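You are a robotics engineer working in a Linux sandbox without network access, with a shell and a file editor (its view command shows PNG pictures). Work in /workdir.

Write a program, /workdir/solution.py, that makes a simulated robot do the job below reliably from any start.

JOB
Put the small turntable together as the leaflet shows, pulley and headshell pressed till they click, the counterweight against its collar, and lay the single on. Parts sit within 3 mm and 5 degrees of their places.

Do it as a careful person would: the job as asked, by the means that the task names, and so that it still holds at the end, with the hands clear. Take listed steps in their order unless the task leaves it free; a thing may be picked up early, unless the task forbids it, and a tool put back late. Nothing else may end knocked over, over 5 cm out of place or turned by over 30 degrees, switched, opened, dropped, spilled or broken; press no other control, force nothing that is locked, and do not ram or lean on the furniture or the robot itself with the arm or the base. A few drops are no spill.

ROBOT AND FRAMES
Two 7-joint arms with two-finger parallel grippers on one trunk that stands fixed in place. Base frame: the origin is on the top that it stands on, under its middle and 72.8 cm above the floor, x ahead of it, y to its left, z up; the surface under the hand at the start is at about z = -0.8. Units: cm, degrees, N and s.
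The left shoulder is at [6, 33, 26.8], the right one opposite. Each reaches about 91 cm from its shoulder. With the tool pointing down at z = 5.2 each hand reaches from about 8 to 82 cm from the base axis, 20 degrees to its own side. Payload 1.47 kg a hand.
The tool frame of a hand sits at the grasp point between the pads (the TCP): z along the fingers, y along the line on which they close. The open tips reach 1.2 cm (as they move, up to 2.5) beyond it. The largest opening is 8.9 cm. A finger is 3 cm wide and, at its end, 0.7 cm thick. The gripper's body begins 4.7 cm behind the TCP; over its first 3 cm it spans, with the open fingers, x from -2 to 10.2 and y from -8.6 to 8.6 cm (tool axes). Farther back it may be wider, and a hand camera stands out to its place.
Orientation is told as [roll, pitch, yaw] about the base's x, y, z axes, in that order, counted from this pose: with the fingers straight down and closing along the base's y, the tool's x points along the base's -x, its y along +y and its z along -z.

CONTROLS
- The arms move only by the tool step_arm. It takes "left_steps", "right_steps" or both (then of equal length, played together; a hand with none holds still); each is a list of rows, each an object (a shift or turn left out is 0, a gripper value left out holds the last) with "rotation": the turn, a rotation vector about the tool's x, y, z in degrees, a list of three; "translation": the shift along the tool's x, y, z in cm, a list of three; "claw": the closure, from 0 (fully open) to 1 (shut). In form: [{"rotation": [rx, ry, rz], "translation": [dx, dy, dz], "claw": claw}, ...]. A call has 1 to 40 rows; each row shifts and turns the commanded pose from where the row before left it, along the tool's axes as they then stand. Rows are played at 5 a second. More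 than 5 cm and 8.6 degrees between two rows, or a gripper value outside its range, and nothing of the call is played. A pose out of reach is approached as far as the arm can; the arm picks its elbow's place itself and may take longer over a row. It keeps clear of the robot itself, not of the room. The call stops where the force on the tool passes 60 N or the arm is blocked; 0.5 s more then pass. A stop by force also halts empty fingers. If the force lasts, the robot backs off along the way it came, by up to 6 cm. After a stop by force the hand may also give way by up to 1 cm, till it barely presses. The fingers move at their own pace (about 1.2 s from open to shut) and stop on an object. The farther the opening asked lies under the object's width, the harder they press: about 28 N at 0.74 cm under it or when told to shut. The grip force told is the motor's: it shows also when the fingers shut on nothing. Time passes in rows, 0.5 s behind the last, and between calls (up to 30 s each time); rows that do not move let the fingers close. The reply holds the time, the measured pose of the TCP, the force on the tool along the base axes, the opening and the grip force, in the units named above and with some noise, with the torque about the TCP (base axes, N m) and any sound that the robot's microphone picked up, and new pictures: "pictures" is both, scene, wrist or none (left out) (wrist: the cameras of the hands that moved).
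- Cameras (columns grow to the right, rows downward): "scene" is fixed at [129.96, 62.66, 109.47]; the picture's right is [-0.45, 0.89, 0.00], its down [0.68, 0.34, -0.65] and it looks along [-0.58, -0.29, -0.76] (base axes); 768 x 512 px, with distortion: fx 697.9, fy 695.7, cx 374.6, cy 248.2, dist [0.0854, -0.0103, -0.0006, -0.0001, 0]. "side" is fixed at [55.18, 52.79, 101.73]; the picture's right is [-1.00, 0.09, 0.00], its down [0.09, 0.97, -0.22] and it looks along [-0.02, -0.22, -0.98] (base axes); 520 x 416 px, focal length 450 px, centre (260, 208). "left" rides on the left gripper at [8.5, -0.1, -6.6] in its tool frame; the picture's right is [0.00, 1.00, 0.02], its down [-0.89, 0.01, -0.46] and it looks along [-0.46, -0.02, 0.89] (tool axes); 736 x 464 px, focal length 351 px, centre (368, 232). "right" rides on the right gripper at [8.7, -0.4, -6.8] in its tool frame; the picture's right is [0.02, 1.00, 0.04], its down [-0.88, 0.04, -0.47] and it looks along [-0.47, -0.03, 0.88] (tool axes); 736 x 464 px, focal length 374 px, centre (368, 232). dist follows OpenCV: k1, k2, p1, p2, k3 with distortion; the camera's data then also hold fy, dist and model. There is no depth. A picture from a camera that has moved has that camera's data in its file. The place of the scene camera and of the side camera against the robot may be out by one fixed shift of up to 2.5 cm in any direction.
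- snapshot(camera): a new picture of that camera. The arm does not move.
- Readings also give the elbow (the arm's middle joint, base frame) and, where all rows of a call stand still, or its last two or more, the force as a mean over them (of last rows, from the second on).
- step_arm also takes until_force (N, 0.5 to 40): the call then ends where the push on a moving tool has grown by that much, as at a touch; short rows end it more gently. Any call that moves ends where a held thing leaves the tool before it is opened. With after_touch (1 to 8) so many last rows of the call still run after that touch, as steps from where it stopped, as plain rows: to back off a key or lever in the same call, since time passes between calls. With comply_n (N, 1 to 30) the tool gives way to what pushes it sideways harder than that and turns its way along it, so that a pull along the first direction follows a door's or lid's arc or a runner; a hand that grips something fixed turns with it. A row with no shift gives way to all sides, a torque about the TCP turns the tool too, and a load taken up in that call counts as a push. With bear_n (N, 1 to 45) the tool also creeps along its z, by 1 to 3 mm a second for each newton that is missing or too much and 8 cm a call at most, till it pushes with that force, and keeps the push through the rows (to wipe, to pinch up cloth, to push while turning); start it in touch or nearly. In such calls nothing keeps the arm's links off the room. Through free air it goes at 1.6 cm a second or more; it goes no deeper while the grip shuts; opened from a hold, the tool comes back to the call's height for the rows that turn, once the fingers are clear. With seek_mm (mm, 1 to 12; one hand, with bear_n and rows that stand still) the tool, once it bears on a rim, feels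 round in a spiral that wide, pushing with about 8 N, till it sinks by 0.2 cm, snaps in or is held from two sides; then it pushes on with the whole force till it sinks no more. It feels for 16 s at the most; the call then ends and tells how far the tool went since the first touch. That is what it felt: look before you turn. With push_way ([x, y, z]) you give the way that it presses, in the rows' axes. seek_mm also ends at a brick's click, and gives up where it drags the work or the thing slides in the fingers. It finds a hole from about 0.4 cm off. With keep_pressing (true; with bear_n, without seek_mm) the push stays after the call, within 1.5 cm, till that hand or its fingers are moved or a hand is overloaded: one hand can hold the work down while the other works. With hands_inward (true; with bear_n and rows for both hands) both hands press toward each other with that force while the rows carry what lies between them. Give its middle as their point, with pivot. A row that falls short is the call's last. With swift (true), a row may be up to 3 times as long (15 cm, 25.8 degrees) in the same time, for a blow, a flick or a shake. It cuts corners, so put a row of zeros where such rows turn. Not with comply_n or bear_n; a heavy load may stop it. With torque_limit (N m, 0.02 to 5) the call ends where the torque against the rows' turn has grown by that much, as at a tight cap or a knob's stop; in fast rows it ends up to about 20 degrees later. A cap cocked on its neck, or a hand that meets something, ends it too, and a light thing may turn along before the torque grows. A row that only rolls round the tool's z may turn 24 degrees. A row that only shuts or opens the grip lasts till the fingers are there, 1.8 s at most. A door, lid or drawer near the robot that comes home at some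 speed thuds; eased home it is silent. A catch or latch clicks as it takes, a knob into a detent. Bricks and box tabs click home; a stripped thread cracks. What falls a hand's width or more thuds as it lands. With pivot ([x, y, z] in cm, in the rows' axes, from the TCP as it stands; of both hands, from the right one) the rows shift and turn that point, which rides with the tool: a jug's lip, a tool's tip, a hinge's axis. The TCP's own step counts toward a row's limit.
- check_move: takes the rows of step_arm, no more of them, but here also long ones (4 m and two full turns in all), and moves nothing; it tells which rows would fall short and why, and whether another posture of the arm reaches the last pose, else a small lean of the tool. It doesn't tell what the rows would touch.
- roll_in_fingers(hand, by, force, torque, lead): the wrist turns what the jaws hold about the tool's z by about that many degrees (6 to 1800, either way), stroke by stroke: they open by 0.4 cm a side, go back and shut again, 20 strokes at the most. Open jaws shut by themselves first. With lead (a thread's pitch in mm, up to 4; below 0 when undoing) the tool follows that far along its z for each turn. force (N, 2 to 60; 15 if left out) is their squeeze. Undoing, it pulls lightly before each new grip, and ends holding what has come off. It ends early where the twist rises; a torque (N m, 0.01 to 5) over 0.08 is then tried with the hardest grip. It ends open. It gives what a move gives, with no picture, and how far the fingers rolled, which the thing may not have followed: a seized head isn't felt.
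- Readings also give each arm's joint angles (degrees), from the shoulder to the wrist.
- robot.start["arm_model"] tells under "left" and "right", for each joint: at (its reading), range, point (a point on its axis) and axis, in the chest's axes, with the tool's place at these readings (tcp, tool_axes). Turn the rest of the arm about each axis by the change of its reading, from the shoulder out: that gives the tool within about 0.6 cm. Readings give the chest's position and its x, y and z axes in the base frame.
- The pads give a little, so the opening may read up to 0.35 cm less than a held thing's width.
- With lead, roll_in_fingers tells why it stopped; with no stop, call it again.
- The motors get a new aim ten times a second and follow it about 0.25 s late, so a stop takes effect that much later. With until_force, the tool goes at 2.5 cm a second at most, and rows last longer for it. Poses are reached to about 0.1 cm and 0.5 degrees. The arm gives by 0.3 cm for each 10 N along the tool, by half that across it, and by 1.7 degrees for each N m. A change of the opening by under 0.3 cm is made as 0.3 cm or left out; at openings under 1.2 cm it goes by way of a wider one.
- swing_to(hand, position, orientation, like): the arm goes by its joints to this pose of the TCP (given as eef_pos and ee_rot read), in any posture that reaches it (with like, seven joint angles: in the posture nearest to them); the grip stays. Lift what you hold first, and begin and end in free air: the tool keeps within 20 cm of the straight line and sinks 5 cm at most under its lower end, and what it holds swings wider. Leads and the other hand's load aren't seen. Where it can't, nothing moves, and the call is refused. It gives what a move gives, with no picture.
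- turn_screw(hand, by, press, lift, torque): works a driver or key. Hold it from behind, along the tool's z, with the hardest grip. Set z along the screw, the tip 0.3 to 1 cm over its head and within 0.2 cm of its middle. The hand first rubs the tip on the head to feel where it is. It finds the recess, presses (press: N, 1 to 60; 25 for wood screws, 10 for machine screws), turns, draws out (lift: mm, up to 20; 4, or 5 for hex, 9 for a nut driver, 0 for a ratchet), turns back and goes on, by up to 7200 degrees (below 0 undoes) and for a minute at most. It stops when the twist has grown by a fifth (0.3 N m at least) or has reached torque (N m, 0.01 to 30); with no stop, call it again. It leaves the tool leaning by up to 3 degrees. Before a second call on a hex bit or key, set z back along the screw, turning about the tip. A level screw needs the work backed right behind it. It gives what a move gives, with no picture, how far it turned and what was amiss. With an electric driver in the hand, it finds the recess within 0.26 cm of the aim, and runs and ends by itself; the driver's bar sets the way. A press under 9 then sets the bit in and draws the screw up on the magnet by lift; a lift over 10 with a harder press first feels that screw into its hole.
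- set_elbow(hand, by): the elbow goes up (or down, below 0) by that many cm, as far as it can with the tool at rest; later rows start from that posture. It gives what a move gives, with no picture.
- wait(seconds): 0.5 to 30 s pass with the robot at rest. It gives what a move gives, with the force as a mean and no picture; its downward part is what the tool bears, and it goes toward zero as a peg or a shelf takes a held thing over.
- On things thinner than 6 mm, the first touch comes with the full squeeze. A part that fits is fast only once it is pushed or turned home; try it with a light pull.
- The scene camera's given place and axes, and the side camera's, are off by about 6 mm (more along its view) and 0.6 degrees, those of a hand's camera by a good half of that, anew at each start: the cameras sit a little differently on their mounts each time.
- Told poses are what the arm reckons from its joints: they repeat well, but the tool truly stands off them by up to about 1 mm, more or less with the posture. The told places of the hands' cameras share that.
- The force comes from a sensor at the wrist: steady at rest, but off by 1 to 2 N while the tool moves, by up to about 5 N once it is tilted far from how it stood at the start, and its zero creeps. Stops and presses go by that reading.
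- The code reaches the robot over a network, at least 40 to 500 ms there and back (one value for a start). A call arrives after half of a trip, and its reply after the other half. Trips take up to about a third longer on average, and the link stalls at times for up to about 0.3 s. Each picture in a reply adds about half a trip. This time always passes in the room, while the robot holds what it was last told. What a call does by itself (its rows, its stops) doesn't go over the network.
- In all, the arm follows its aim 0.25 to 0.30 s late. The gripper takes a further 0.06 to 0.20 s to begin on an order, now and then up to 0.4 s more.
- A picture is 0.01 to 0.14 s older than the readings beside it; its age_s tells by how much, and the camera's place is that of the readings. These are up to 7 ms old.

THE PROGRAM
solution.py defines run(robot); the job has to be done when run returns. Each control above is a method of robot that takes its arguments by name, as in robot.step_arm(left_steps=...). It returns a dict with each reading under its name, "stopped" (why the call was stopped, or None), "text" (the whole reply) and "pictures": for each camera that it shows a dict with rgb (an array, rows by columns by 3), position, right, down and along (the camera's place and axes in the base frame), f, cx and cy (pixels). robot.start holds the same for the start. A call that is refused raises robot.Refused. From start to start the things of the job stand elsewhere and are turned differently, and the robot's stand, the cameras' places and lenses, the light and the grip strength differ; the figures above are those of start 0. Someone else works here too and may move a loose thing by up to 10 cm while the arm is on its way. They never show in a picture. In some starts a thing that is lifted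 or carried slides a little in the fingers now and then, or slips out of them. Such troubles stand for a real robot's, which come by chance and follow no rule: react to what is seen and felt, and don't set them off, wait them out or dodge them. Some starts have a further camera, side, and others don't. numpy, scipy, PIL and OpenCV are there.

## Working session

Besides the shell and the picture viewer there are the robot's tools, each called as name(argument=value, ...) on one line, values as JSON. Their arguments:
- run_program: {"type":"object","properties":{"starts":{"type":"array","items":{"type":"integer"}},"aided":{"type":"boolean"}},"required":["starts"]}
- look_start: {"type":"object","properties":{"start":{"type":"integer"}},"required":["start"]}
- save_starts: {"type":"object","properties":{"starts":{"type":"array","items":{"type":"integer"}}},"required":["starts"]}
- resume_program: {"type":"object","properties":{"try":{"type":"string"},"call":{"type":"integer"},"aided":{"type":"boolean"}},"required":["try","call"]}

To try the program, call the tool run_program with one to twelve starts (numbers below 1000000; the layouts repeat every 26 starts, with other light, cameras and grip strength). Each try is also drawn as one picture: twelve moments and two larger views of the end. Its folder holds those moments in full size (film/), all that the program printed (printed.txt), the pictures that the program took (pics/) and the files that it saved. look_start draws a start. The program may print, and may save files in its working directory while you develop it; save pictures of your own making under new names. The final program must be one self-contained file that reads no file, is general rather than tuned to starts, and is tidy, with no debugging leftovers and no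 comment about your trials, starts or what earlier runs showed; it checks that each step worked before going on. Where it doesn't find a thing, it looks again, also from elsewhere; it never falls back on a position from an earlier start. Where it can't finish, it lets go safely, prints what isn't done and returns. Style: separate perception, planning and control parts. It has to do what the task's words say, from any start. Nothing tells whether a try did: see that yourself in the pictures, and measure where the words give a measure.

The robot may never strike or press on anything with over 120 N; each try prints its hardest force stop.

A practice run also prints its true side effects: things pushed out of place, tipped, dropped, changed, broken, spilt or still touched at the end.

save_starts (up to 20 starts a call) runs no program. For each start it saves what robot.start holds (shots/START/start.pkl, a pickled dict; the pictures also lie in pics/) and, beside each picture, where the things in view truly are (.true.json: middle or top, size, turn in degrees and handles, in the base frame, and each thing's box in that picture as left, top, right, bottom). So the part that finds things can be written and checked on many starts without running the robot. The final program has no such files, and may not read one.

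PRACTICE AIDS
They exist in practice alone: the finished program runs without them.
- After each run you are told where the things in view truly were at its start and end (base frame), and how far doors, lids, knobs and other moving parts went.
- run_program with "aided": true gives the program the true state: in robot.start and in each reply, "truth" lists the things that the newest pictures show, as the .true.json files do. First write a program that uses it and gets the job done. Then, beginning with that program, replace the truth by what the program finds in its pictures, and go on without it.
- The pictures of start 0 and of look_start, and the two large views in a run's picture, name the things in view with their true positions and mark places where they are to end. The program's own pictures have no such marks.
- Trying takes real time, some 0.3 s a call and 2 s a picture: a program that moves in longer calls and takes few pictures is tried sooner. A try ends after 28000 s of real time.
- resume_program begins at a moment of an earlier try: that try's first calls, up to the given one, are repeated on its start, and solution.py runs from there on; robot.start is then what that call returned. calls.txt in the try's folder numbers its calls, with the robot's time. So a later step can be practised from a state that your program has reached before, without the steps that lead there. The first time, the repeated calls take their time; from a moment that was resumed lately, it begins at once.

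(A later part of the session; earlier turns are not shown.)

```bash
cd /workdir && ls && wc -l src/*.py && cat src/80_job.py
```

```text
build.sh
dev
lg.sh
mont.py
ph.py
pics
runs
shots
solution.py
src
start0
tbl.py
  101 src/00_head.py
  186 src/10_solids.py
  178 src/12_models.py
  266 src/20_vision.py
   64 src/30_search.py
  187 src/32_parts.py
   58 src/34_layout.py
  167 src/40_kinematics.py
   65 src/42_views.py
  135 src/45_grasps.py
   81 src/47_handling.py
  162 src/60_arm.py
  152 src/70_cell.py
  250 src/80_job.py
 2052 total
# ======================================================================================
# Control: the job
# ======================================================================================


class Step:
    """Takes one part, fits it and checks that it sits."""

    NEAR_ENOUGH = 0.22
    # How far a part may have shifted and turned in the fingers.
    STEADY = (0.1, 0.05, 0.05, 0.05, 0.1, 0.1)
    PINCH_SLIDING = (0.5, 0.05, 0.3, 1, 6, 2)
    DISC_SLIDING = (1, 0.1, 1, 4, 0, 2)

    def __init__(self, bench, fitting):
        self.bench, self.arm, self.scene = bench, bench.arm, bench.scene
        self.fitting, self.name = fitting, fitting.name
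        self.spin, self.clicked = pose(), False

    def attempt(self, number):
        """One go at the step, from whatever state the last one left."""
        if number or self.name not in self.scene:
            self.take_stock(number)
        if not self.sits() and not self.wants_pressing():
            if not self.arm.held:
                self.take()
            if not self.engaged(self.arm.load()):
                self.offer()
            self.push_home()
            self.let_go()
        if self.wants_pressing():
            self.press_down()
        need(self.sits(), "it does not sit")
        if self.scene[self.name].is_round:
            self.scene.put(self.fitting.seated(self.scene))
        self.scene.assembled.append(self.name)

    def take_stock(self, number):
        if number and self.name not in self.scene:
            self.scene.last_seen[self.name] = self.arm.tool[:3, 3]
        self.bench.back_off()
        self.bench.relocate_assembly()
        if not self.arm.held:
            self.bench.search(self.name, number)

    def sits(self):
        """Whether the part is known to be in its seat, and has clicked if it should."""
        if self.name not in self.scene:
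            return False
        part, seated = self.scene[self.name], self.fitting.seated(self.scene)
        if self.fitting.clicks:
            return self.clicked and self.engaged(part)
        if np.hypot(*self.fitting.shortfall(self.scene, part)) > self.NEAR_ENOUGH:
            return False
        askew = min(separation(twin.frame, seated.frame)[1] for twin in twins(self.fitting, part))
        if part.is_round:
            askew = min(angle_between(twin.up, seated.up) for twin in twins(self.fitting, part))
        return askew < 3 + 6 / part.extent ** 2

    def wants_pressing(self):
        """Whether the part stands on its pin and has only to be pressed down."""
        return (self.fitting.clicks and self.fitting.goes_down and not self.clicked
                and self.name in self.scene and self.engaged(self.scene[self.name]))

    def engaged(self, part):
        """Whether the part is already some way onto its pin."""
        to_go, aside = self.fitting.shortfall(self.scene, part)
        return aside < 0.3 and -0.3 < to_go < self.fitting.travel - 0.3

    def track_part(self, views):
        part = confirmed(self.scene[self.name], views, self.scene.others(), (1, 1, 0.2, 3, 3, 10))
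        self.scene.put(need(part, "it is not where it was"))
        return part

    def look_closely(self, tool, part):
        arm = self.arm
        self.bench.travel(plan_close_look(arm.chain, arm.camera, self.bench.obstacles(),
                                          arm.riders(), tool, part))
        return arm.look()

    def take(self):
        arm, bench = self.arm, self.bench
        plan = plan_picking(arm.chain, bench.obstacles(self.name), self.scene, self.fitting)
        part, grasp = need(plan, "there is no way to grasp it")
        self.scene.put(part)
        arm.open_to(max(grasp.opening, 4))
        views = [self.look_closely(grasp.path(part)[1], part)]
        part = self.track_part(views)
        arm.open_to(grasp.opening)
        bench.travel(grasp.path(part)[0])
        part = self.track_part([*views, arm.look()])
        hover, *path = grasp.path(part)
        arm.settle(hover, hover[:3, 2], 0.06)
        if arm.feel(*path, force=7, pace=0.4):
            need(separation(arm.tool, path[-1])[0] < 0.25, "the fingers met something")
            arm.move(shift(0.15 * Z) @ arm.aim)
        arm.grip(part, grasp)
        self.scene.forget(self.name)
        self.spin = turn(Z, heading((inverse(self.fitting.seated(self.scene).frame) @ part.frame)[:3, 0]))
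        if not self.engaged(part):
            arm.move(shift(4 * Z) @ arm.aim, pace=1)

    def goal(self, gap):
        return self.fitting.tool_at(self.scene, self.spin, self.arm.held.frame, gap)

    def plan_spin(self):
        arm = self.arm
        spin, _ = plan_placing(arm.chain, self.bench.obstacles(), self.scene, self.fitting,
                               arm.held.frame, arm.opening)
        self.spin = need(spin, "it cannot be fitted as it is held")

    def measure_load(self, view, freedom):
        """Fits the part in the fingers, as having stayed put unless it has plainly slid."""
        (load, support), slid = (best_fit(self.arm.load(), [view], spread, self.scene.others())
                                 for spread in (self.STEADY, freedom))
        if slid[1] > support + 0.08 or self.fitting.is_disc:
            load, support = slid
        need(support > 0.3, "it is not to be made out in the fingers")
        self.arm.correct_load(load)
        view.fingers = [*apart_from(load, view.fingers), load]

    def watch_assembly(self):
        """A view from the lookout, lined up with the assembly as the left hand knows it."""
        view, assembly = self.bench.watch(), self.scene.assembly()
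        need(edge_support(assembly, [view], self.bench.loose(), 3) > 0.3,
             "the plinth is not where it was")
        calibrate_by_edges([view], [assembly], np.zeros(6), NEAR, self.bench.loose())
        return view

    def track_seat(self, views):
        """Fits the assembly, and the part's carrier within its play, to close views."""
        scene, carrier = self.scene, self.fitting.carrier
        self.bench.track_assembly(views)
        if carrier != "plinth":
            scene.put(best_fit(scene[carrier], views, (0.1, 0.1, 0.1, 1, 1, 2), scene.others())[0])

    def offer(self):
        """Brings the part before its seat and lines the two up."""
        arm, bench, fitting, scene = self.arm, self.bench, self.fitting, self.scene
        self.plan_spin()
        if fitting.is_disc:
            for gap in (fitting.travel + 3, fitting.travel + 0.8):
                bench.travel(self.goal(gap))
                self.measure_load(self.watch_assembly(), self.DISC_SLIDING)
        else:
            views = [self.look_closely(self.goal(0), model(self.name, fitting.seated(scene).frame))]
            self.measure_load(views[0], self.PINCH_SLIDING)
            bench.track_assembly(views)
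            bench.travel(self.goal(fitting.travel + 1))
            views.append(arm.look())
            self.measure_load(views[1], self.PINCH_SLIDING)
            self.track_seat(views)
        arm.settle(self.goal(fitting.travel + 0.3), fitting.direction(scene))

    def to_go(self):
        return (self.goal(0)[:3, 3] - self.arm.tool[:3, 3]) @ self.fitting.direction(self.scene)

    def advance(self):
        """Moves the part along its way till it touches or should be home."""
        way = self.fitting.direction(self.scene)
        self.arm.feel(shift((self.to_go() + 0.15) * way) @ self.arm.aim, force=4, pace=0.1)

    def disc_hangs(self):
        """Whether the lookout sees the disc higher than it should be by now."""
        disc, _ = best_fit(self.arm.load(), [self.watch_assembly()], self.DISC_SLIDING,
                           self.scene.others())
        return (disc.position - (self.goal(0) @ self.arm.held.frame)[:3, 3])[2] > 0.4

    def slide_on(self):
        """Slides the part onto its pin, feeling for it where it catches. Tells whether it is on."""
        arm, fitting, way = self.arm, self.fitting, self.fitting.direction(self.scene)
        for _ in range(3):
            self.advance()
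            if not (self.disc_hangs() if fitting.is_disc else self.to_go() > 0.4):
                return True
            if fitting.is_disc:
                arm.move(shift(0.3 * Z) @ arm.aim)
                arm.wiggle(min(0.55, self.to_go()))
            else:
                arm.seek(way)
        return False

    def push_home(self):
        """Puts the part into its seat. What goes on sideways is pressed home in the grip."""
        arm, fitting, way = self.arm, self.fitting, self.fitting.direction(self.scene)
        arm.tare()
        clicks = arm.clicks
        if not self.slide_on() and not self.engaged(arm.load()):
            arm.move(self.goal(fitting.travel + 1), pace=0.5)
            raise Setback("it did not go on")
        if not fitting.goes_down and arm.clicks == clicks:
            arm.press(way, 5.5, self.to_go() + 0.3)
            if arm.clicks == clicks and (fitting.clicks or self.to_go() > 0.2):
                with self.bench.plinth_held():
                    arm.press(way, 25, max(self.to_go(), 0) + 0.6)
            arm.ease()
        self.clicked = arm.clicks > clicks

    def let_go(self):
        """Opens, draws back and looks where the part is."""
        arm, seated = self.arm, self.fitting.seated(self.scene)
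        self.scene.put(seated)
        arm.open_to(arm.opening + self.fitting.slack)
        arm.move(arm.aim @ shift(-4 * Z), pace=1)
        view = self.watch_assembly() if self.fitting.is_disc else arm.look()
        if not self.fitting.goes_down:
            self.track_seat([view])
            seated = self.fitting.seated(self.scene)
        part, support = best_fit(seated, [view], (0.2, 0.2, 0.2, 1, 1, 2), self.scene.others())
        self.scene.put(part)
        need(support > LIKELY, "it is not to be seen in its seat")

    def press_down(self):
        """Presses on the part's top with shut fingers till it clicks."""
        arm, seated = self.arm, self.fitting.seated(self.scene)
        goal = plan_pressing(arm.chain, self.bench.obstacles(self.name), arm.aim,
                             2 * seated.middle - seated.position)
        above = shift(2 * Z) @ need(goal, "there is no way to press it")
        arm.open_to(0)
        self.bench.travel(above)
        arm.tare()
        clicks = arm.clicks
        arm.feel(shift(-0.2 * Z) @ goal, force=4, pace=0.2)
        arm.press(-Z, 52, 0.6)
        self.clicked = arm.clicks > clicks
        arm.move(arm.tool, above, pace=0.7)


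ATTEMPTS = 3


def persist(robot, task, attempt):
    """Repeats an attempt till it succeeds. Tells whether it did."""
    for number in range(ATTEMPTS):
        try:
            attempt(number)
            return True
        except (Setback, robot.Refused) as setback:
            print(f"{task}: {setback}")
    return False


def run(robot):
    bench = Workbench(robot)
    if persist(robot, "finding the work", bench.find_work):
        for fitting in FITTINGS:
            if not persist(robot, fitting.name, Step(bench, fitting).attempt):
                break
    missing = [fitting.name for fitting in FITTINGS if fitting.name not in bench.scene.assembled]
    print(f"Not fitted: {', '.join(missing)}." if missing else "The turntable is put together.")
```

```bash
cd /workdir && cat src/60_arm.py src/70_cell.py
```

```text
# ======================================================================================
# Control: the arms
# ======================================================================================


class Setback(Exception):
    """A step did not go as planned."""


def need(value, complaint):
    """The value, unless it is missing or false."""
    if value is None or value is False or value is np.False_:
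        raise Setback(complaint)
    return value


class Arm:
    """One arm with its gripper and camera. It keeps track of its aim and of what it holds."""

    POINTING_DOWN = np.diag([-1.0, 1.0, -1.0])
    ROWS_PER_CALL = 40

    def __init__(self, robot, hand):
        self.robot, self.hand = robot, hand
        self.chain, self.mount = Chain(robot.start, hand), Mount()
        self.clicks = 0
        self.held, self.held_width = None, 0.0
        self._read(robot.start)
        self.aim, self.unloaded = self.tool, self.force
        self.camera = inverse(self.tool) @ View(robot.start["pictures"][hand], self.mount).told

    def _read(self, reply):
        angles = Rotation.from_euler("xyz", reply[f"{self.hand}_ee_rot"], degrees=True)
        self.tool = pose(angles.as_matrix() @ self.POINTING_DOWN, reply[f"{self.hand}_eef_pos"])
        self.joints = np.array(reply[f"{self.hand}_joint angles"])
        self.opening = float(np.clip(reply[f"{self.hand}_width"], 0, MAX_OPENING))
        self.force = np.array(reply.get(f"{self.hand}_mean force")
                              or reply[f"{self.hand}_contact_force"])
        self.stopped = reply["stopped"]
        self.clicks += "heard: snap" in reply["text"]
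        if self.stopped:
            self.aim = self.tool
        if self.held and self.opening < 0.3 * self.held_width:
            self.held = None
            raise Setback("it slipped out of the fingers")

    def _play(self, rows, **options):
        self._read(self.robot.step_arm(**{f"{self.hand}_steps": rows}, **options))

    def follow(self, poses, **options):
        """Moves through the poses, one a row. Tells whether nothing stopped it."""
        for first in range(0, len(poses), self.ROWS_PER_CALL):
            rows = []
            for goal in poses[first:first + self.ROWS_PER_CALL]:
                step, self.aim = inverse(self.aim) @ goal, goal
                rows.append({"translation": step[:3, 3].tolist(),
                             "rotation": vector_of(step).tolist()})
            self._play(rows, **options)
            if self.stopped:
                return False
        return True

    def move(self, *corners, pace=4.0, spin=8.0):
        """Moves along the corners, which it has to reach."""
        need(self.follow(spaced([self.aim, *corners], pace, spin)), "the arm was stopped")
        distance, angle = separation(self.aim, self.tool)
        if distance > 2 or angle > 8:
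            self.aim = self.tool
            raise Setback("the arm fell short")

    def feel(self, *corners, force, pace):
        """Moves slowly along the corners till it touches something. Tells whether it did."""
        return not self.follow(spaced([self.aim, *corners], pace, 5 * pace), until_force=force)

    def settle(self, goal, way, tolerance=0.04):
        """Goes to the goal and corrects till the tool lies on the line through it along way."""
        self.move(goal, pace=1.5)
        for _ in range(4):
            miss = np.cross(self.tool[:3, 3] - goal[:3, 3], way)
            if np.linalg.norm(miss) < tolerance:
                break
            self.aim = between(self.aim, self.tool, 0.7)
            self.move(goal)

    def press(self, way, force, reach):
        """Pushes along a way, giving way sideways, till a click, the force or the reach's end."""
        unloaded, start, clicks = self.unloaded, self.tool[:3, 3], self.clicks
        for _ in range(30):
            load = self.force - unloaded
            push = -load @ way
            if self.clicks > clicks or push > force or (self.tool[:3, 3] - start) @ way > reach:
                break
            step = (0.08 - 0.2 * way[2]) * way + 0.03 * (load + push * way)
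            if not self.follow([shift(step) @ self.aim]):
                break

    def ease(self):
        """Stops pushing."""
        self.move(self.tool, pace=0.5)

    def wiggle(self, depth):
        """Circles a little while sinking by the depth."""
        shares = np.linspace(0, 1, 33)[1:]
        self.follow([shift(0.25 * np.sin(np.pi * share) * toward(1440 * share)
                           - depth * share * Z) @ self.aim for share in shares])

    def seek(self, way):
        """Bears lightly along a way and feels round till the load sinks in."""
        self.follow([self.aim] * 5, bear_n=8, seek_mm=3, push_way=(way @ self.aim[:3, :3]).tolist())
        self.aim = self.tool

    def swing(self, goal):
        """Goes to the goal by the joints, into the usual posture."""
        joints = need(self.chain.posture(goal), "a pose is out of reach")
        angles = Rotation.from_matrix(goal[:3, :3] @ self.POINTING_DOWN).as_euler("xyz", True)
        reply = self.robot.swing_to(hand=self.hand, position=goal[:3, 3].tolist(),
                                    orientation=angles.tolist(), like=joints.tolist())
        self.aim = goal
        self._read(reply)
        need(not self.stopped, "the arm was stopped")

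    def open_to(self, opening):
        self.held = None
        self._play([{"claw": float(np.clip(1 - opening / MAX_OPENING, 0, 1))}])

    def grip(self, part, grasp):
        """Shuts the fingers on a part that lies between them as the grasp has it."""
        self.open_to(0)
        self.tare()
        if abs(self.opening - grasp.width) > min(0.4, 0.6 * grasp.width):
            self.open_to(grasp.opening)
            raise Setback("the fingers missed it")
        self.held, self.held_width = part.at(inverse(grasp.tool)), self.opening

    def tare(self):
        """Stands still and takes the force felt as zero."""
        self.follow([self.aim] * 3)
        self.unloaded = self.force

    def load(self):
        """What it holds, in the base frame."""
        pads = self.tool @ shift((tip_reach(self.opening) - 0.6) * Z)
        return Body(self.held.name, self.held.solids, self.tool @ self.held.frame, pads)

    def correct_load(self, body):
        self.held = self.held.at(inverse(self.tool) @ body.frame)

    def riders(self):
        """Points on the hand and its load, in the tool's frame."""
        load = [carry(self.held.frame, skin(self.held.solids))] if self.held else []
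        return np.concatenate([hand_skin(self.opening), *load])

    def body(self):
        return Body("hand", hand_solids(round(self.opening, 1)), self.tool)

    def look(self, *covers):
        """A view from its camera; covers are moving things that hide a part of the scene."""
        picture = self.robot.snapshot(camera=self.hand)["pictures"][self.hand]
        fingers = Body("fingers", self.body().solids[:6], self.tool)
        return View(picture, self.mount, [fingers, *covers, *([self.load()] if self.held else [])])


# ======================================================================================
# Control: getting about and keeping track of things
# ======================================================================================


class Workbench:
    """The left arm, which works, the right one, which watches, and what they know of the scene."""

    # Points on the board to look at, and the wished side and lean of the camera.
    SURVEY = ((-27, 5, 0, -10), (-10, 10, 0, -10), (8, 10, 0, -15), (26, 10, 0, -25),
              (26, 10, 110, 0), (9, 11, 90, 0), (-9, 11, 90, 5), (-27, 9, 70, 0))
    ROUND = ((0, 10), (50, -25), (100, 10))
    CLEAR_HEIGHT, LOOKOUT_HEIGHT = 24.0, 41.0

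    def __init__(self, robot):
        self.robot, self.scene = robot, Scene()
        self.arm, self.lookout = Arm(robot, "left"), Arm(robot, "right")

    def obstacles(self, *ignored, arm=None, wary=False):
        """What a hand must keep off; if wary, also wherever unseen things may stand."""
        zones = ["leaflet", "anything"] if wary else ["leaflet"]
        other = self.arm if arm is self.lookout else self.lookout
        return Obstacles([*self.scene.others(*ignored), other.body(),
                          *(model(zone, self.scene["board"].frame) for zone in zones)])

    def travel(self, goal, arm=None, wary=False):
        """Takes a hand, by default the left, through free air to a pose."""
        arm, obstacles = arm or self.arm, self.obstacles(arm=arm, wary=wary)
        need(goal, "no pose is in reach")
        route = plan_route(arm.chain, arm.joints, arm.aim, goal, arm.riders(), obstacles)
        if route is None:
            start, end = (shift(max(self.CLEAR_HEIGHT - frame[2, 3], 0) * Z) @ frame
                          for frame in (arm.aim, goal))
            arm.move(start)
            arm.swing(end)
            route = [end, goal]
        arm.move(*route[1:])
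        room = obstacles.gaps(carry(goal, arm.riders()), 3).min()
        if abs(arm.joints[2]) > 15 and room >= 3 and arm.chain.posture(goal) is not None:
            arm.swing(goal)

    def back_off(self):
        """Draws the hand out from among the things and lets whatever moves come to rest."""
        arm = self.arm
        way = Z if arm.held else unit(0.3 * Z - arm.tool[:3, 2])
        if self.obstacles().gaps(carry(arm.tool, arm.riders()), 2).min() < 2:
            arm.feel(shift(4 * way) @ arm.aim, force=15, pace=0.5)
        self.robot.wait(seconds=2)

    def view_of(self, point, distance, side, lean):
        arm = self.arm
        self.travel(plan_viewpoint(arm.chain, arm.camera, self.obstacles(wary=True), point,
                                   distance, side, lean), wary=True)
        if arm.opening < MAX_OPENING - 0.5:
            arm.open_to(MAX_OPENING)
        return arm.look()

    def sweep(self, variation):
        """Views of the whole board; each variation takes them from other places."""
        board, nudge = self.scene["board"].frame, (0, -8, 3)[variation % 3]
        return [self.view_of(carry(board, (x, y + nudge, 0)), 31 + min(variation, 4), side, lean)
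                for x, y, side, lean in self.SURVEY]

    def find_work(self, variation):
        """Finds the board in the fixed cameras, then everything on it with the left hand's."""
        scene, pictures = self.scene, dict(self.robot.start["pictures"])
        if "board" not in scene:
            views = [View(pictures[camera], Mount()) for camera in pictures if camera != "right"]
            scene.put(find_board(views, self.arm.chain.shoulder * Y / 3 + 50 * X, 50)[0])
        self.post_lookout()
        views = self.sweep(variation)
        scene.put(*find_layout(views, scene["board"].position))
        need("plinth" in scene, "the plinth is not to be seen")
        review(scene, PARTS, views, scene["board"].position, 48)
        self.post_lookout()
        landmarks = [scene[name] for name in ("board", "plinth", *STANDS) if name in scene]
        calibrate_by_edges([self.watch()], landmarks, np.zeros(6), FAR[2:], scene.others())

    def post_lookout(self):
        """Puts the right hand's camera over the leaflet, facing the plinth."""
        arm, board = self.lookout, self.scene["board"].frame
        goal = plan_lookout(arm.chain, arm.camera, arm.joints, Obstacles([model("leaflet", board)]),
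                            *carry(board, [(-14, -26, 43), (0, -3, 6)]))
        need(goal, "the right hand has no place to watch from")
        if separation(arm.aim, goal)[1] > 20:
            arm.move(shift(max(self.LOOKOUT_HEIGHT - arm.aim[2, 3], 0) * Z) @ arm.aim)
        arm.swing(goal)

    @contextmanager
    def plinth_held(self):
        """The right hand bears on the deck meanwhile, so that the plinth cannot slide."""
        arm, post = self.lookout, self.lookout.aim
        goal = plan_steadying(arm.chain, self.obstacles(arm=arm), self.scene["plinth"],
                              self.arm.chain.links(self.arm.joints))
        above = need(goal, "the right hand cannot reach the plinth") @ shift(-12 * Z)
        arm.open_to(0)
        try:
            self.travel(above, arm)
            arm.tare()
            need(arm.feel(goal @ shift(0.6 * Z), force=4, pace=0.4), "the deck is not to be felt")
            need(separation(arm.tool, goal)[0] < 1.8, "the right hand met something")
            arm.press(-Z, 30, 1)
            yield
        finally:
            self.arm.ease()
            if arm.tool[2, 3] < above[2, 3]:
                arm.move(arm.tool, above, pace=1.5)
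            self.travel(post, arm)
            arm.open_to(MAX_OPENING)

    def watch(self):
        """A view from the lookout."""
        return self.lookout.look(self.arm.body(), *([self.arm.load()] if self.arm.held else []))

    def loose(self):
        """What is known but not part of the assembly."""
        return self.scene.others(*self.scene.assembled)

    def relocate_assembly(self):
        """Looks from the lookout whether the plinth is still in its place, and finds it if not."""
        views, assembly = [self.watch()], self.scene.assembly()
        if edge_support(assembly, views, self.loose(), 1.5) < SURE:
            found = find_plinth(assembly, views, assembly.position, 14, SLIDING)
            self.scene.move_assembly((found or assembly).frame)

    def track_assembly(self, views):
        """Fits the plinth and what it carries to close views."""
        assembly, support = best_fit(self.scene.assembly(), views, (1, 1, 0.2, 0.2, 0.2, 3),
                                     self.loose())
        need(support > LIKELY, "the plinth is not where it was")
        self.scene.move_assembly(assembly.frame)

    def look_around(self, point, variation):
        return [self.view_of(point, 28, side + (0, -40, 40)[variation % 3], lean)
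                for side, lean in self.ROUND]

    def search(self, name, variation):
        """Looks for a part round where it was last, then over the whole board."""
        scene = self.scene
        names = [part for part in PARTS if part not in scene.assembled]
        if name in scene.last_seen:
            spot = scene.last_seen[name] * (1, 1, 0)
            spot += floor_under(np.array([spot]), scene.others())[0].clip(-1) * Z
            views = self.look_around(spot, variation)
            if scene["plinth"].distance(np.array([spot]))[0] < 6:
                self.track_assembly(views)
            review(scene, names, views, spot, 16)
        if name not in scene:
            review(scene, names, self.sweep(variation), scene["board"].position, 48)
        need(name in scene, "it is not to be seen")
```

```bash
cd /workdir && cat src/45_grasps.py src/47_handling.py
```

```text
@dataclass(eq=False)
class Grasp:
    """The tool's pose in a part's frame, the part's width there and how awkward it is."""

    tool: np.ndarray
    width: float
    cost: float = 0.0
    play: float = 1.2

    @property
    def opening(self):
        return self.width + self.play

    def path(self, part):
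        """The tool's poses from a few cm off to the grip."""
        return [part.frame @ self.tool @ shift(-back * Z) for back in (3, 1.2, 0)]


@dataclass(eq=False)
class Scoop(Grasp):
    """A grasp of a disc's rim: the lower finger slips under it at a slant and tips the disc up."""

    slant: float = 35.0

    def path(self, part):
        entry = turn(Y, self.slant, -part.extent * X) @ shift((self.play / 2 - 0.2) * Z)
        tipped = turn(Y, self.slant - 20, STAND_RADIUS * X)
        entry, grip = (part.frame @ frame @ self.tool for frame in (entry, tipped))
        return [entry @ shift(-4 * Z), entry, between(entry, grip, 0.5), grip]


def pinch(point, camera_side, lean, width, floor, aside=None):
    """A grasp round a point from above whose lowest finger corner comes down to floor."""
    tilt = np.radians(lean)
    aside = np.clip(lean / 30, -0.8, 0.8) if aside is None else aside
    depth = (point[2] - floor - 1.5 * abs(np.sin(tilt)) + aside * np.sin(tilt)) / np.cos(tilt)
    depth = min(depth, 2.0)
    tool = tool_pose(point, camera_side, lean) @ shift((-aside, 0, depth - tip_reach(width)))
    return Grasp(tool, width, (lean / 30) ** 2 + 4 * max(0.45 - depth, 0))


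def round_grasps(width, height, floor, leans=(0, -12, -22, -32, 15)):
    """Grasps across an upright round part."""
    return [pinch(height / 2 * Z, 0, lean, width, floor) for lean in leans]


def counterweight_grasps():
    """Grasps across its round side with the face that leads, -z, at the fingers' edge."""
    grasps = [(pinch(ORIGIN, 0, lean, 2.4, floor, 0.45 + lean / 20), cost)
              for floor, cost in ((-0.53, 2), (-0.95, 0)) for lean in (0, -15, -30, 15)]
    return [Grasp(turn(Y, 90) @ g.tool, g.width, g.cost + cost) for g, cost in grasps]


def headshell_grasps():
    """Grasps across its plate, preferably with the camera over the socket."""
    grasps = [(pinch(np.array([1.2, 0, 0.2]), side, lean, 1.6, -1.0, lean / 60), cost)
              for side, cost in ((180, 0), (0, 2)) for lean in (0, -15, -30, -42, 15)]
    return [Grasp(g.tool, g.width, g.cost + cost) for g, cost in grasps]


def rim_grasps(radius, thickness, bite, play):
    """The fingers over and under a disc's rim, the tool pointing along the disc's x."""
    grip = np.array([bite - radius - tip_reach(thickness), 0, thickness / 2])
    return [Scoop(pose(np.column_stack([up * Y, up * Z, X]), grip), thickness, cost, play, slant)
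            for up in (1, -1) for cost, slant in ((0, 35), (5, 42))]


@dataclass(eq=False)
class Fitting:
    """How one part goes on: onto what, where there, which way (own axes) and how far.

    Tilt is how it stands in its seat when it is let go, and slack how far the fingers then open.
    """

    name: str
    carrier: str
    seat: np.ndarray
    way: np.ndarray
    travel: float
    grasps: list
    spin_step: int = 15
    reversible: bool = False
    clicks: bool = False
    tilt: np.ndarray = field(default_factory=pose)
    slack: float = 1.0

    @property
    def is_disc(self):
        return isinstance(self.grasps[0], Scoop)

    @property
    def goes_down(self):
        return self.seat[2, :3] @ self.way < -0.5

    @property
    def spins(self):
        return [turn(Z, angle) for angle in range(0, 360, self.spin_step)]

    def seated(self, scene):
        return model(self.name, scene[self.carrier].frame @ self.seat)

    def direction(self, scene):
        return self.seated(scene).frame[:3, :3] @ self.way

    def shortfall(self, scene, part):
        """How far the part has still to go into its seat, and how far it lies beside the way."""
        offset, way = self.seated(scene).position - part.position, self.direction(scene)
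        return offset @ way, np.linalg.norm(np.cross(offset, way))

    def tool_at(self, scene, spin, held, gap):
        """The tool's pose when the part, held at a pose in the tool, is a gap short of its seat."""
        return self.seated(scene).frame @ spin @ shift(-gap * self.way) @ self.tilt @ inverse(held)


FITTINGS = (
    Fitting("pulley", "plinth", shift(MOTOR), -Z, 1.0, round_grasps(1.4, 1.4, 0.25),
            clicks=True),
    Fitting("idler", "plinth", shift(IDLER_POST), -Z, 1.1, round_grasps(3.0, 1.0, 0.13)),
    Fitting("hub", "plinth", shift(BEARING), -Z, SHAFT_LENGTH,
            round_grasps(5.2, HUB_HEIGHT, -0.7, (0, -12, -22, -32, -45, 15, 30, 45))),
    Fitting("platter", "hub", shift(HUB_HEIGHT * Z), -Z, SPINDLE_TOP - HUB_HEIGHT,
            rim_grasps(7.5, PLATTER_HEIGHT, 2.0, 2.0), spin_step=5),
    Fitting("tone arm", "plinth", shift(ARM_POST) @ turn(Z, -90), -Z, 1.9,
            [pinch(1.9 * Z, 0, lean, 2.2, 0.4) for lean in (0, -10, -20, -30, 15)], spin_step=360),
    Fitting("counterweight", "tone arm", shift(TUBE + (COLLAR_FACE - 0.8) * X) @ turn(Y, -90), -Z,
            COLLAR_FACE - STUB_END, counterweight_grasps(), reversible=True),
    Fitting("headshell", "tone arm", shift(TUBE + TUBE_END * X), -X, PLUG_END - TUBE_END,
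            headshell_grasps(), spin_step=360, clicks=True),
    Fitting("adaptor", "hub", shift((HUB_HEIGHT + PLATTER_HEIGHT) * Z), -Z, 1.1,
            round_grasps(3.7, 1.4, 0.2)),
    Fitting("single", "adaptor", pose(), -Z, 1.2, rim_grasps(8.75, 0.18, 2.0, 1.8), spin_step=5,
            tilt=turn(Y, 3.8, 7.5 * X), slack=0.5),
)


def slant_cost(tool):
    return (angle_between(tool[:3, 2], -Z) / 60) ** 2


def plan_placing(chain, obstacles, scene, fitting, held, width):
    """How to spin the part, held at a pose in the tool, in its seat, and what that costs."""

    def effort(spin):
        path = [fitting.tool_at(scene, spin, held, gap) for gap in (fitting.travel + 1, 1, 0)]
        path.append(path[-1] @ shift(-4 * Z))
        return pose_cost(chain, obstacles, path, width + fitting.slack)

    return cheapest([(slant_cost(fitting.tool_at(scene, spin, held, 0)), spin)
                     for spin in fitting.spins], effort)


def twins(fitting, part):
    """The part in all the frames in which it looks the same."""
    frame = part.frame
    if part.is_round:
        frame = frame @ turn(Z, heading(frame[2, :3]))
    flips = [turn(X, 180, part.solids[0].frame[:3, 3])] if fitting.reversible else []
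    return [part.at(frame @ flip @ spin) for flip in [pose(), *flips] for spin in fitting.spins]


def grasp_cost(chain, obstacles, part, grasp):
    """How awkward it is to take the part so. It is judged a little above where it seems to lie."""
    sunk = -obstacles.gaps(carry(part.frame, skin(part.solids)), 1).min()
    path = [shift(np.clip(sunk + 0.05, 0, 0.25) * Z) @ tool for tool in grasp.path(part)]
    crowding = obstacles.crowding(hand_skin(grasp.width), path[-1:])
    if crowding == np.inf:
        return np.inf
    return crowding / 3 + pose_cost(chain, obstacles, path, grasp.opening)


def plan_picking(chain, obstacles, scene, fitting):
    """The twin of the part and the grasp that serve best both to take it and to fit it."""

    @lru_cache(maxsize=None)
    def placing_cost(grasp):
        return plan_placing(chain, obstacles, scene, fitting, inverse(grasp.tool), grasp.width)[1]

    def effort(option):
        cost = grasp_cost(chain, obstacles, *option)
        return cost if cost == np.inf else cost + placing_cost(option[1])

    return cheapest([(grasp.cost + slant_cost(part.frame @ grasp.tool), (part, grasp))
                     for part in twins(fitting, scene[fitting.name]) for grasp in fitting.grasps],
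                    effort)[0]


def plan_pressing(chain, obstacles, tool, point):
    """A pose, turned as little from the tool's as is easy, with the shut fingers on a point."""
    options = [((swing / 90) ** 2, tool_pose(point + tip_reach(0) * Z, heading(tool[:3, 0]) + swing))
               for swing in range(-180, 180, 20)]
    return cheapest(options, lambda goal: pose_cost(chain, obstacles, [goal], 0))[0]


def plan_steadying(chain, obstacles, plinth, other_links):
    """A pose in which shut fingers bear on the deck, with the arm well clear of the other one."""

    def effort(tool):
        path = [tool @ shift(-back * Z) for back in (1.5, 6, 12)]
        cost = pose_cost(chain, obstacles, path, 0)
        if cost == np.inf:
            return cost
        joints = chain.posture(path[0])
        links = np.concatenate([chain.links(chain.solve(goal, joints)) for goal in path])
        room = min(obstacles.gaps(links, 20).min() - chain.LINK_RADIUS,
                   cdist(links, other_links).min() - 2 * chain.LINK_RADIUS)
        return cost + 20 / room ** 2 if room > 1 else np.inf

    options = []
    spots = [(x, side * y, DECK) for x, y in ((-11, 7), (-9, 8), (2, 8), (4, 7)) for side in (-1, 1)]
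    for spot, side in product(carry(plinth.frame, spots), range(0, 360, 30)):
        for lean, way in [(0, 0), *product((15, 30), range(0, 360, 60))]:
            tool = shift(spot) @ turn(toward(way), lean) @ tool_pose(tip_reach(0) * Z, side)
            options.append(((lean / 25) ** 2, tool))
    return cheapest(options, effort)[0]
```

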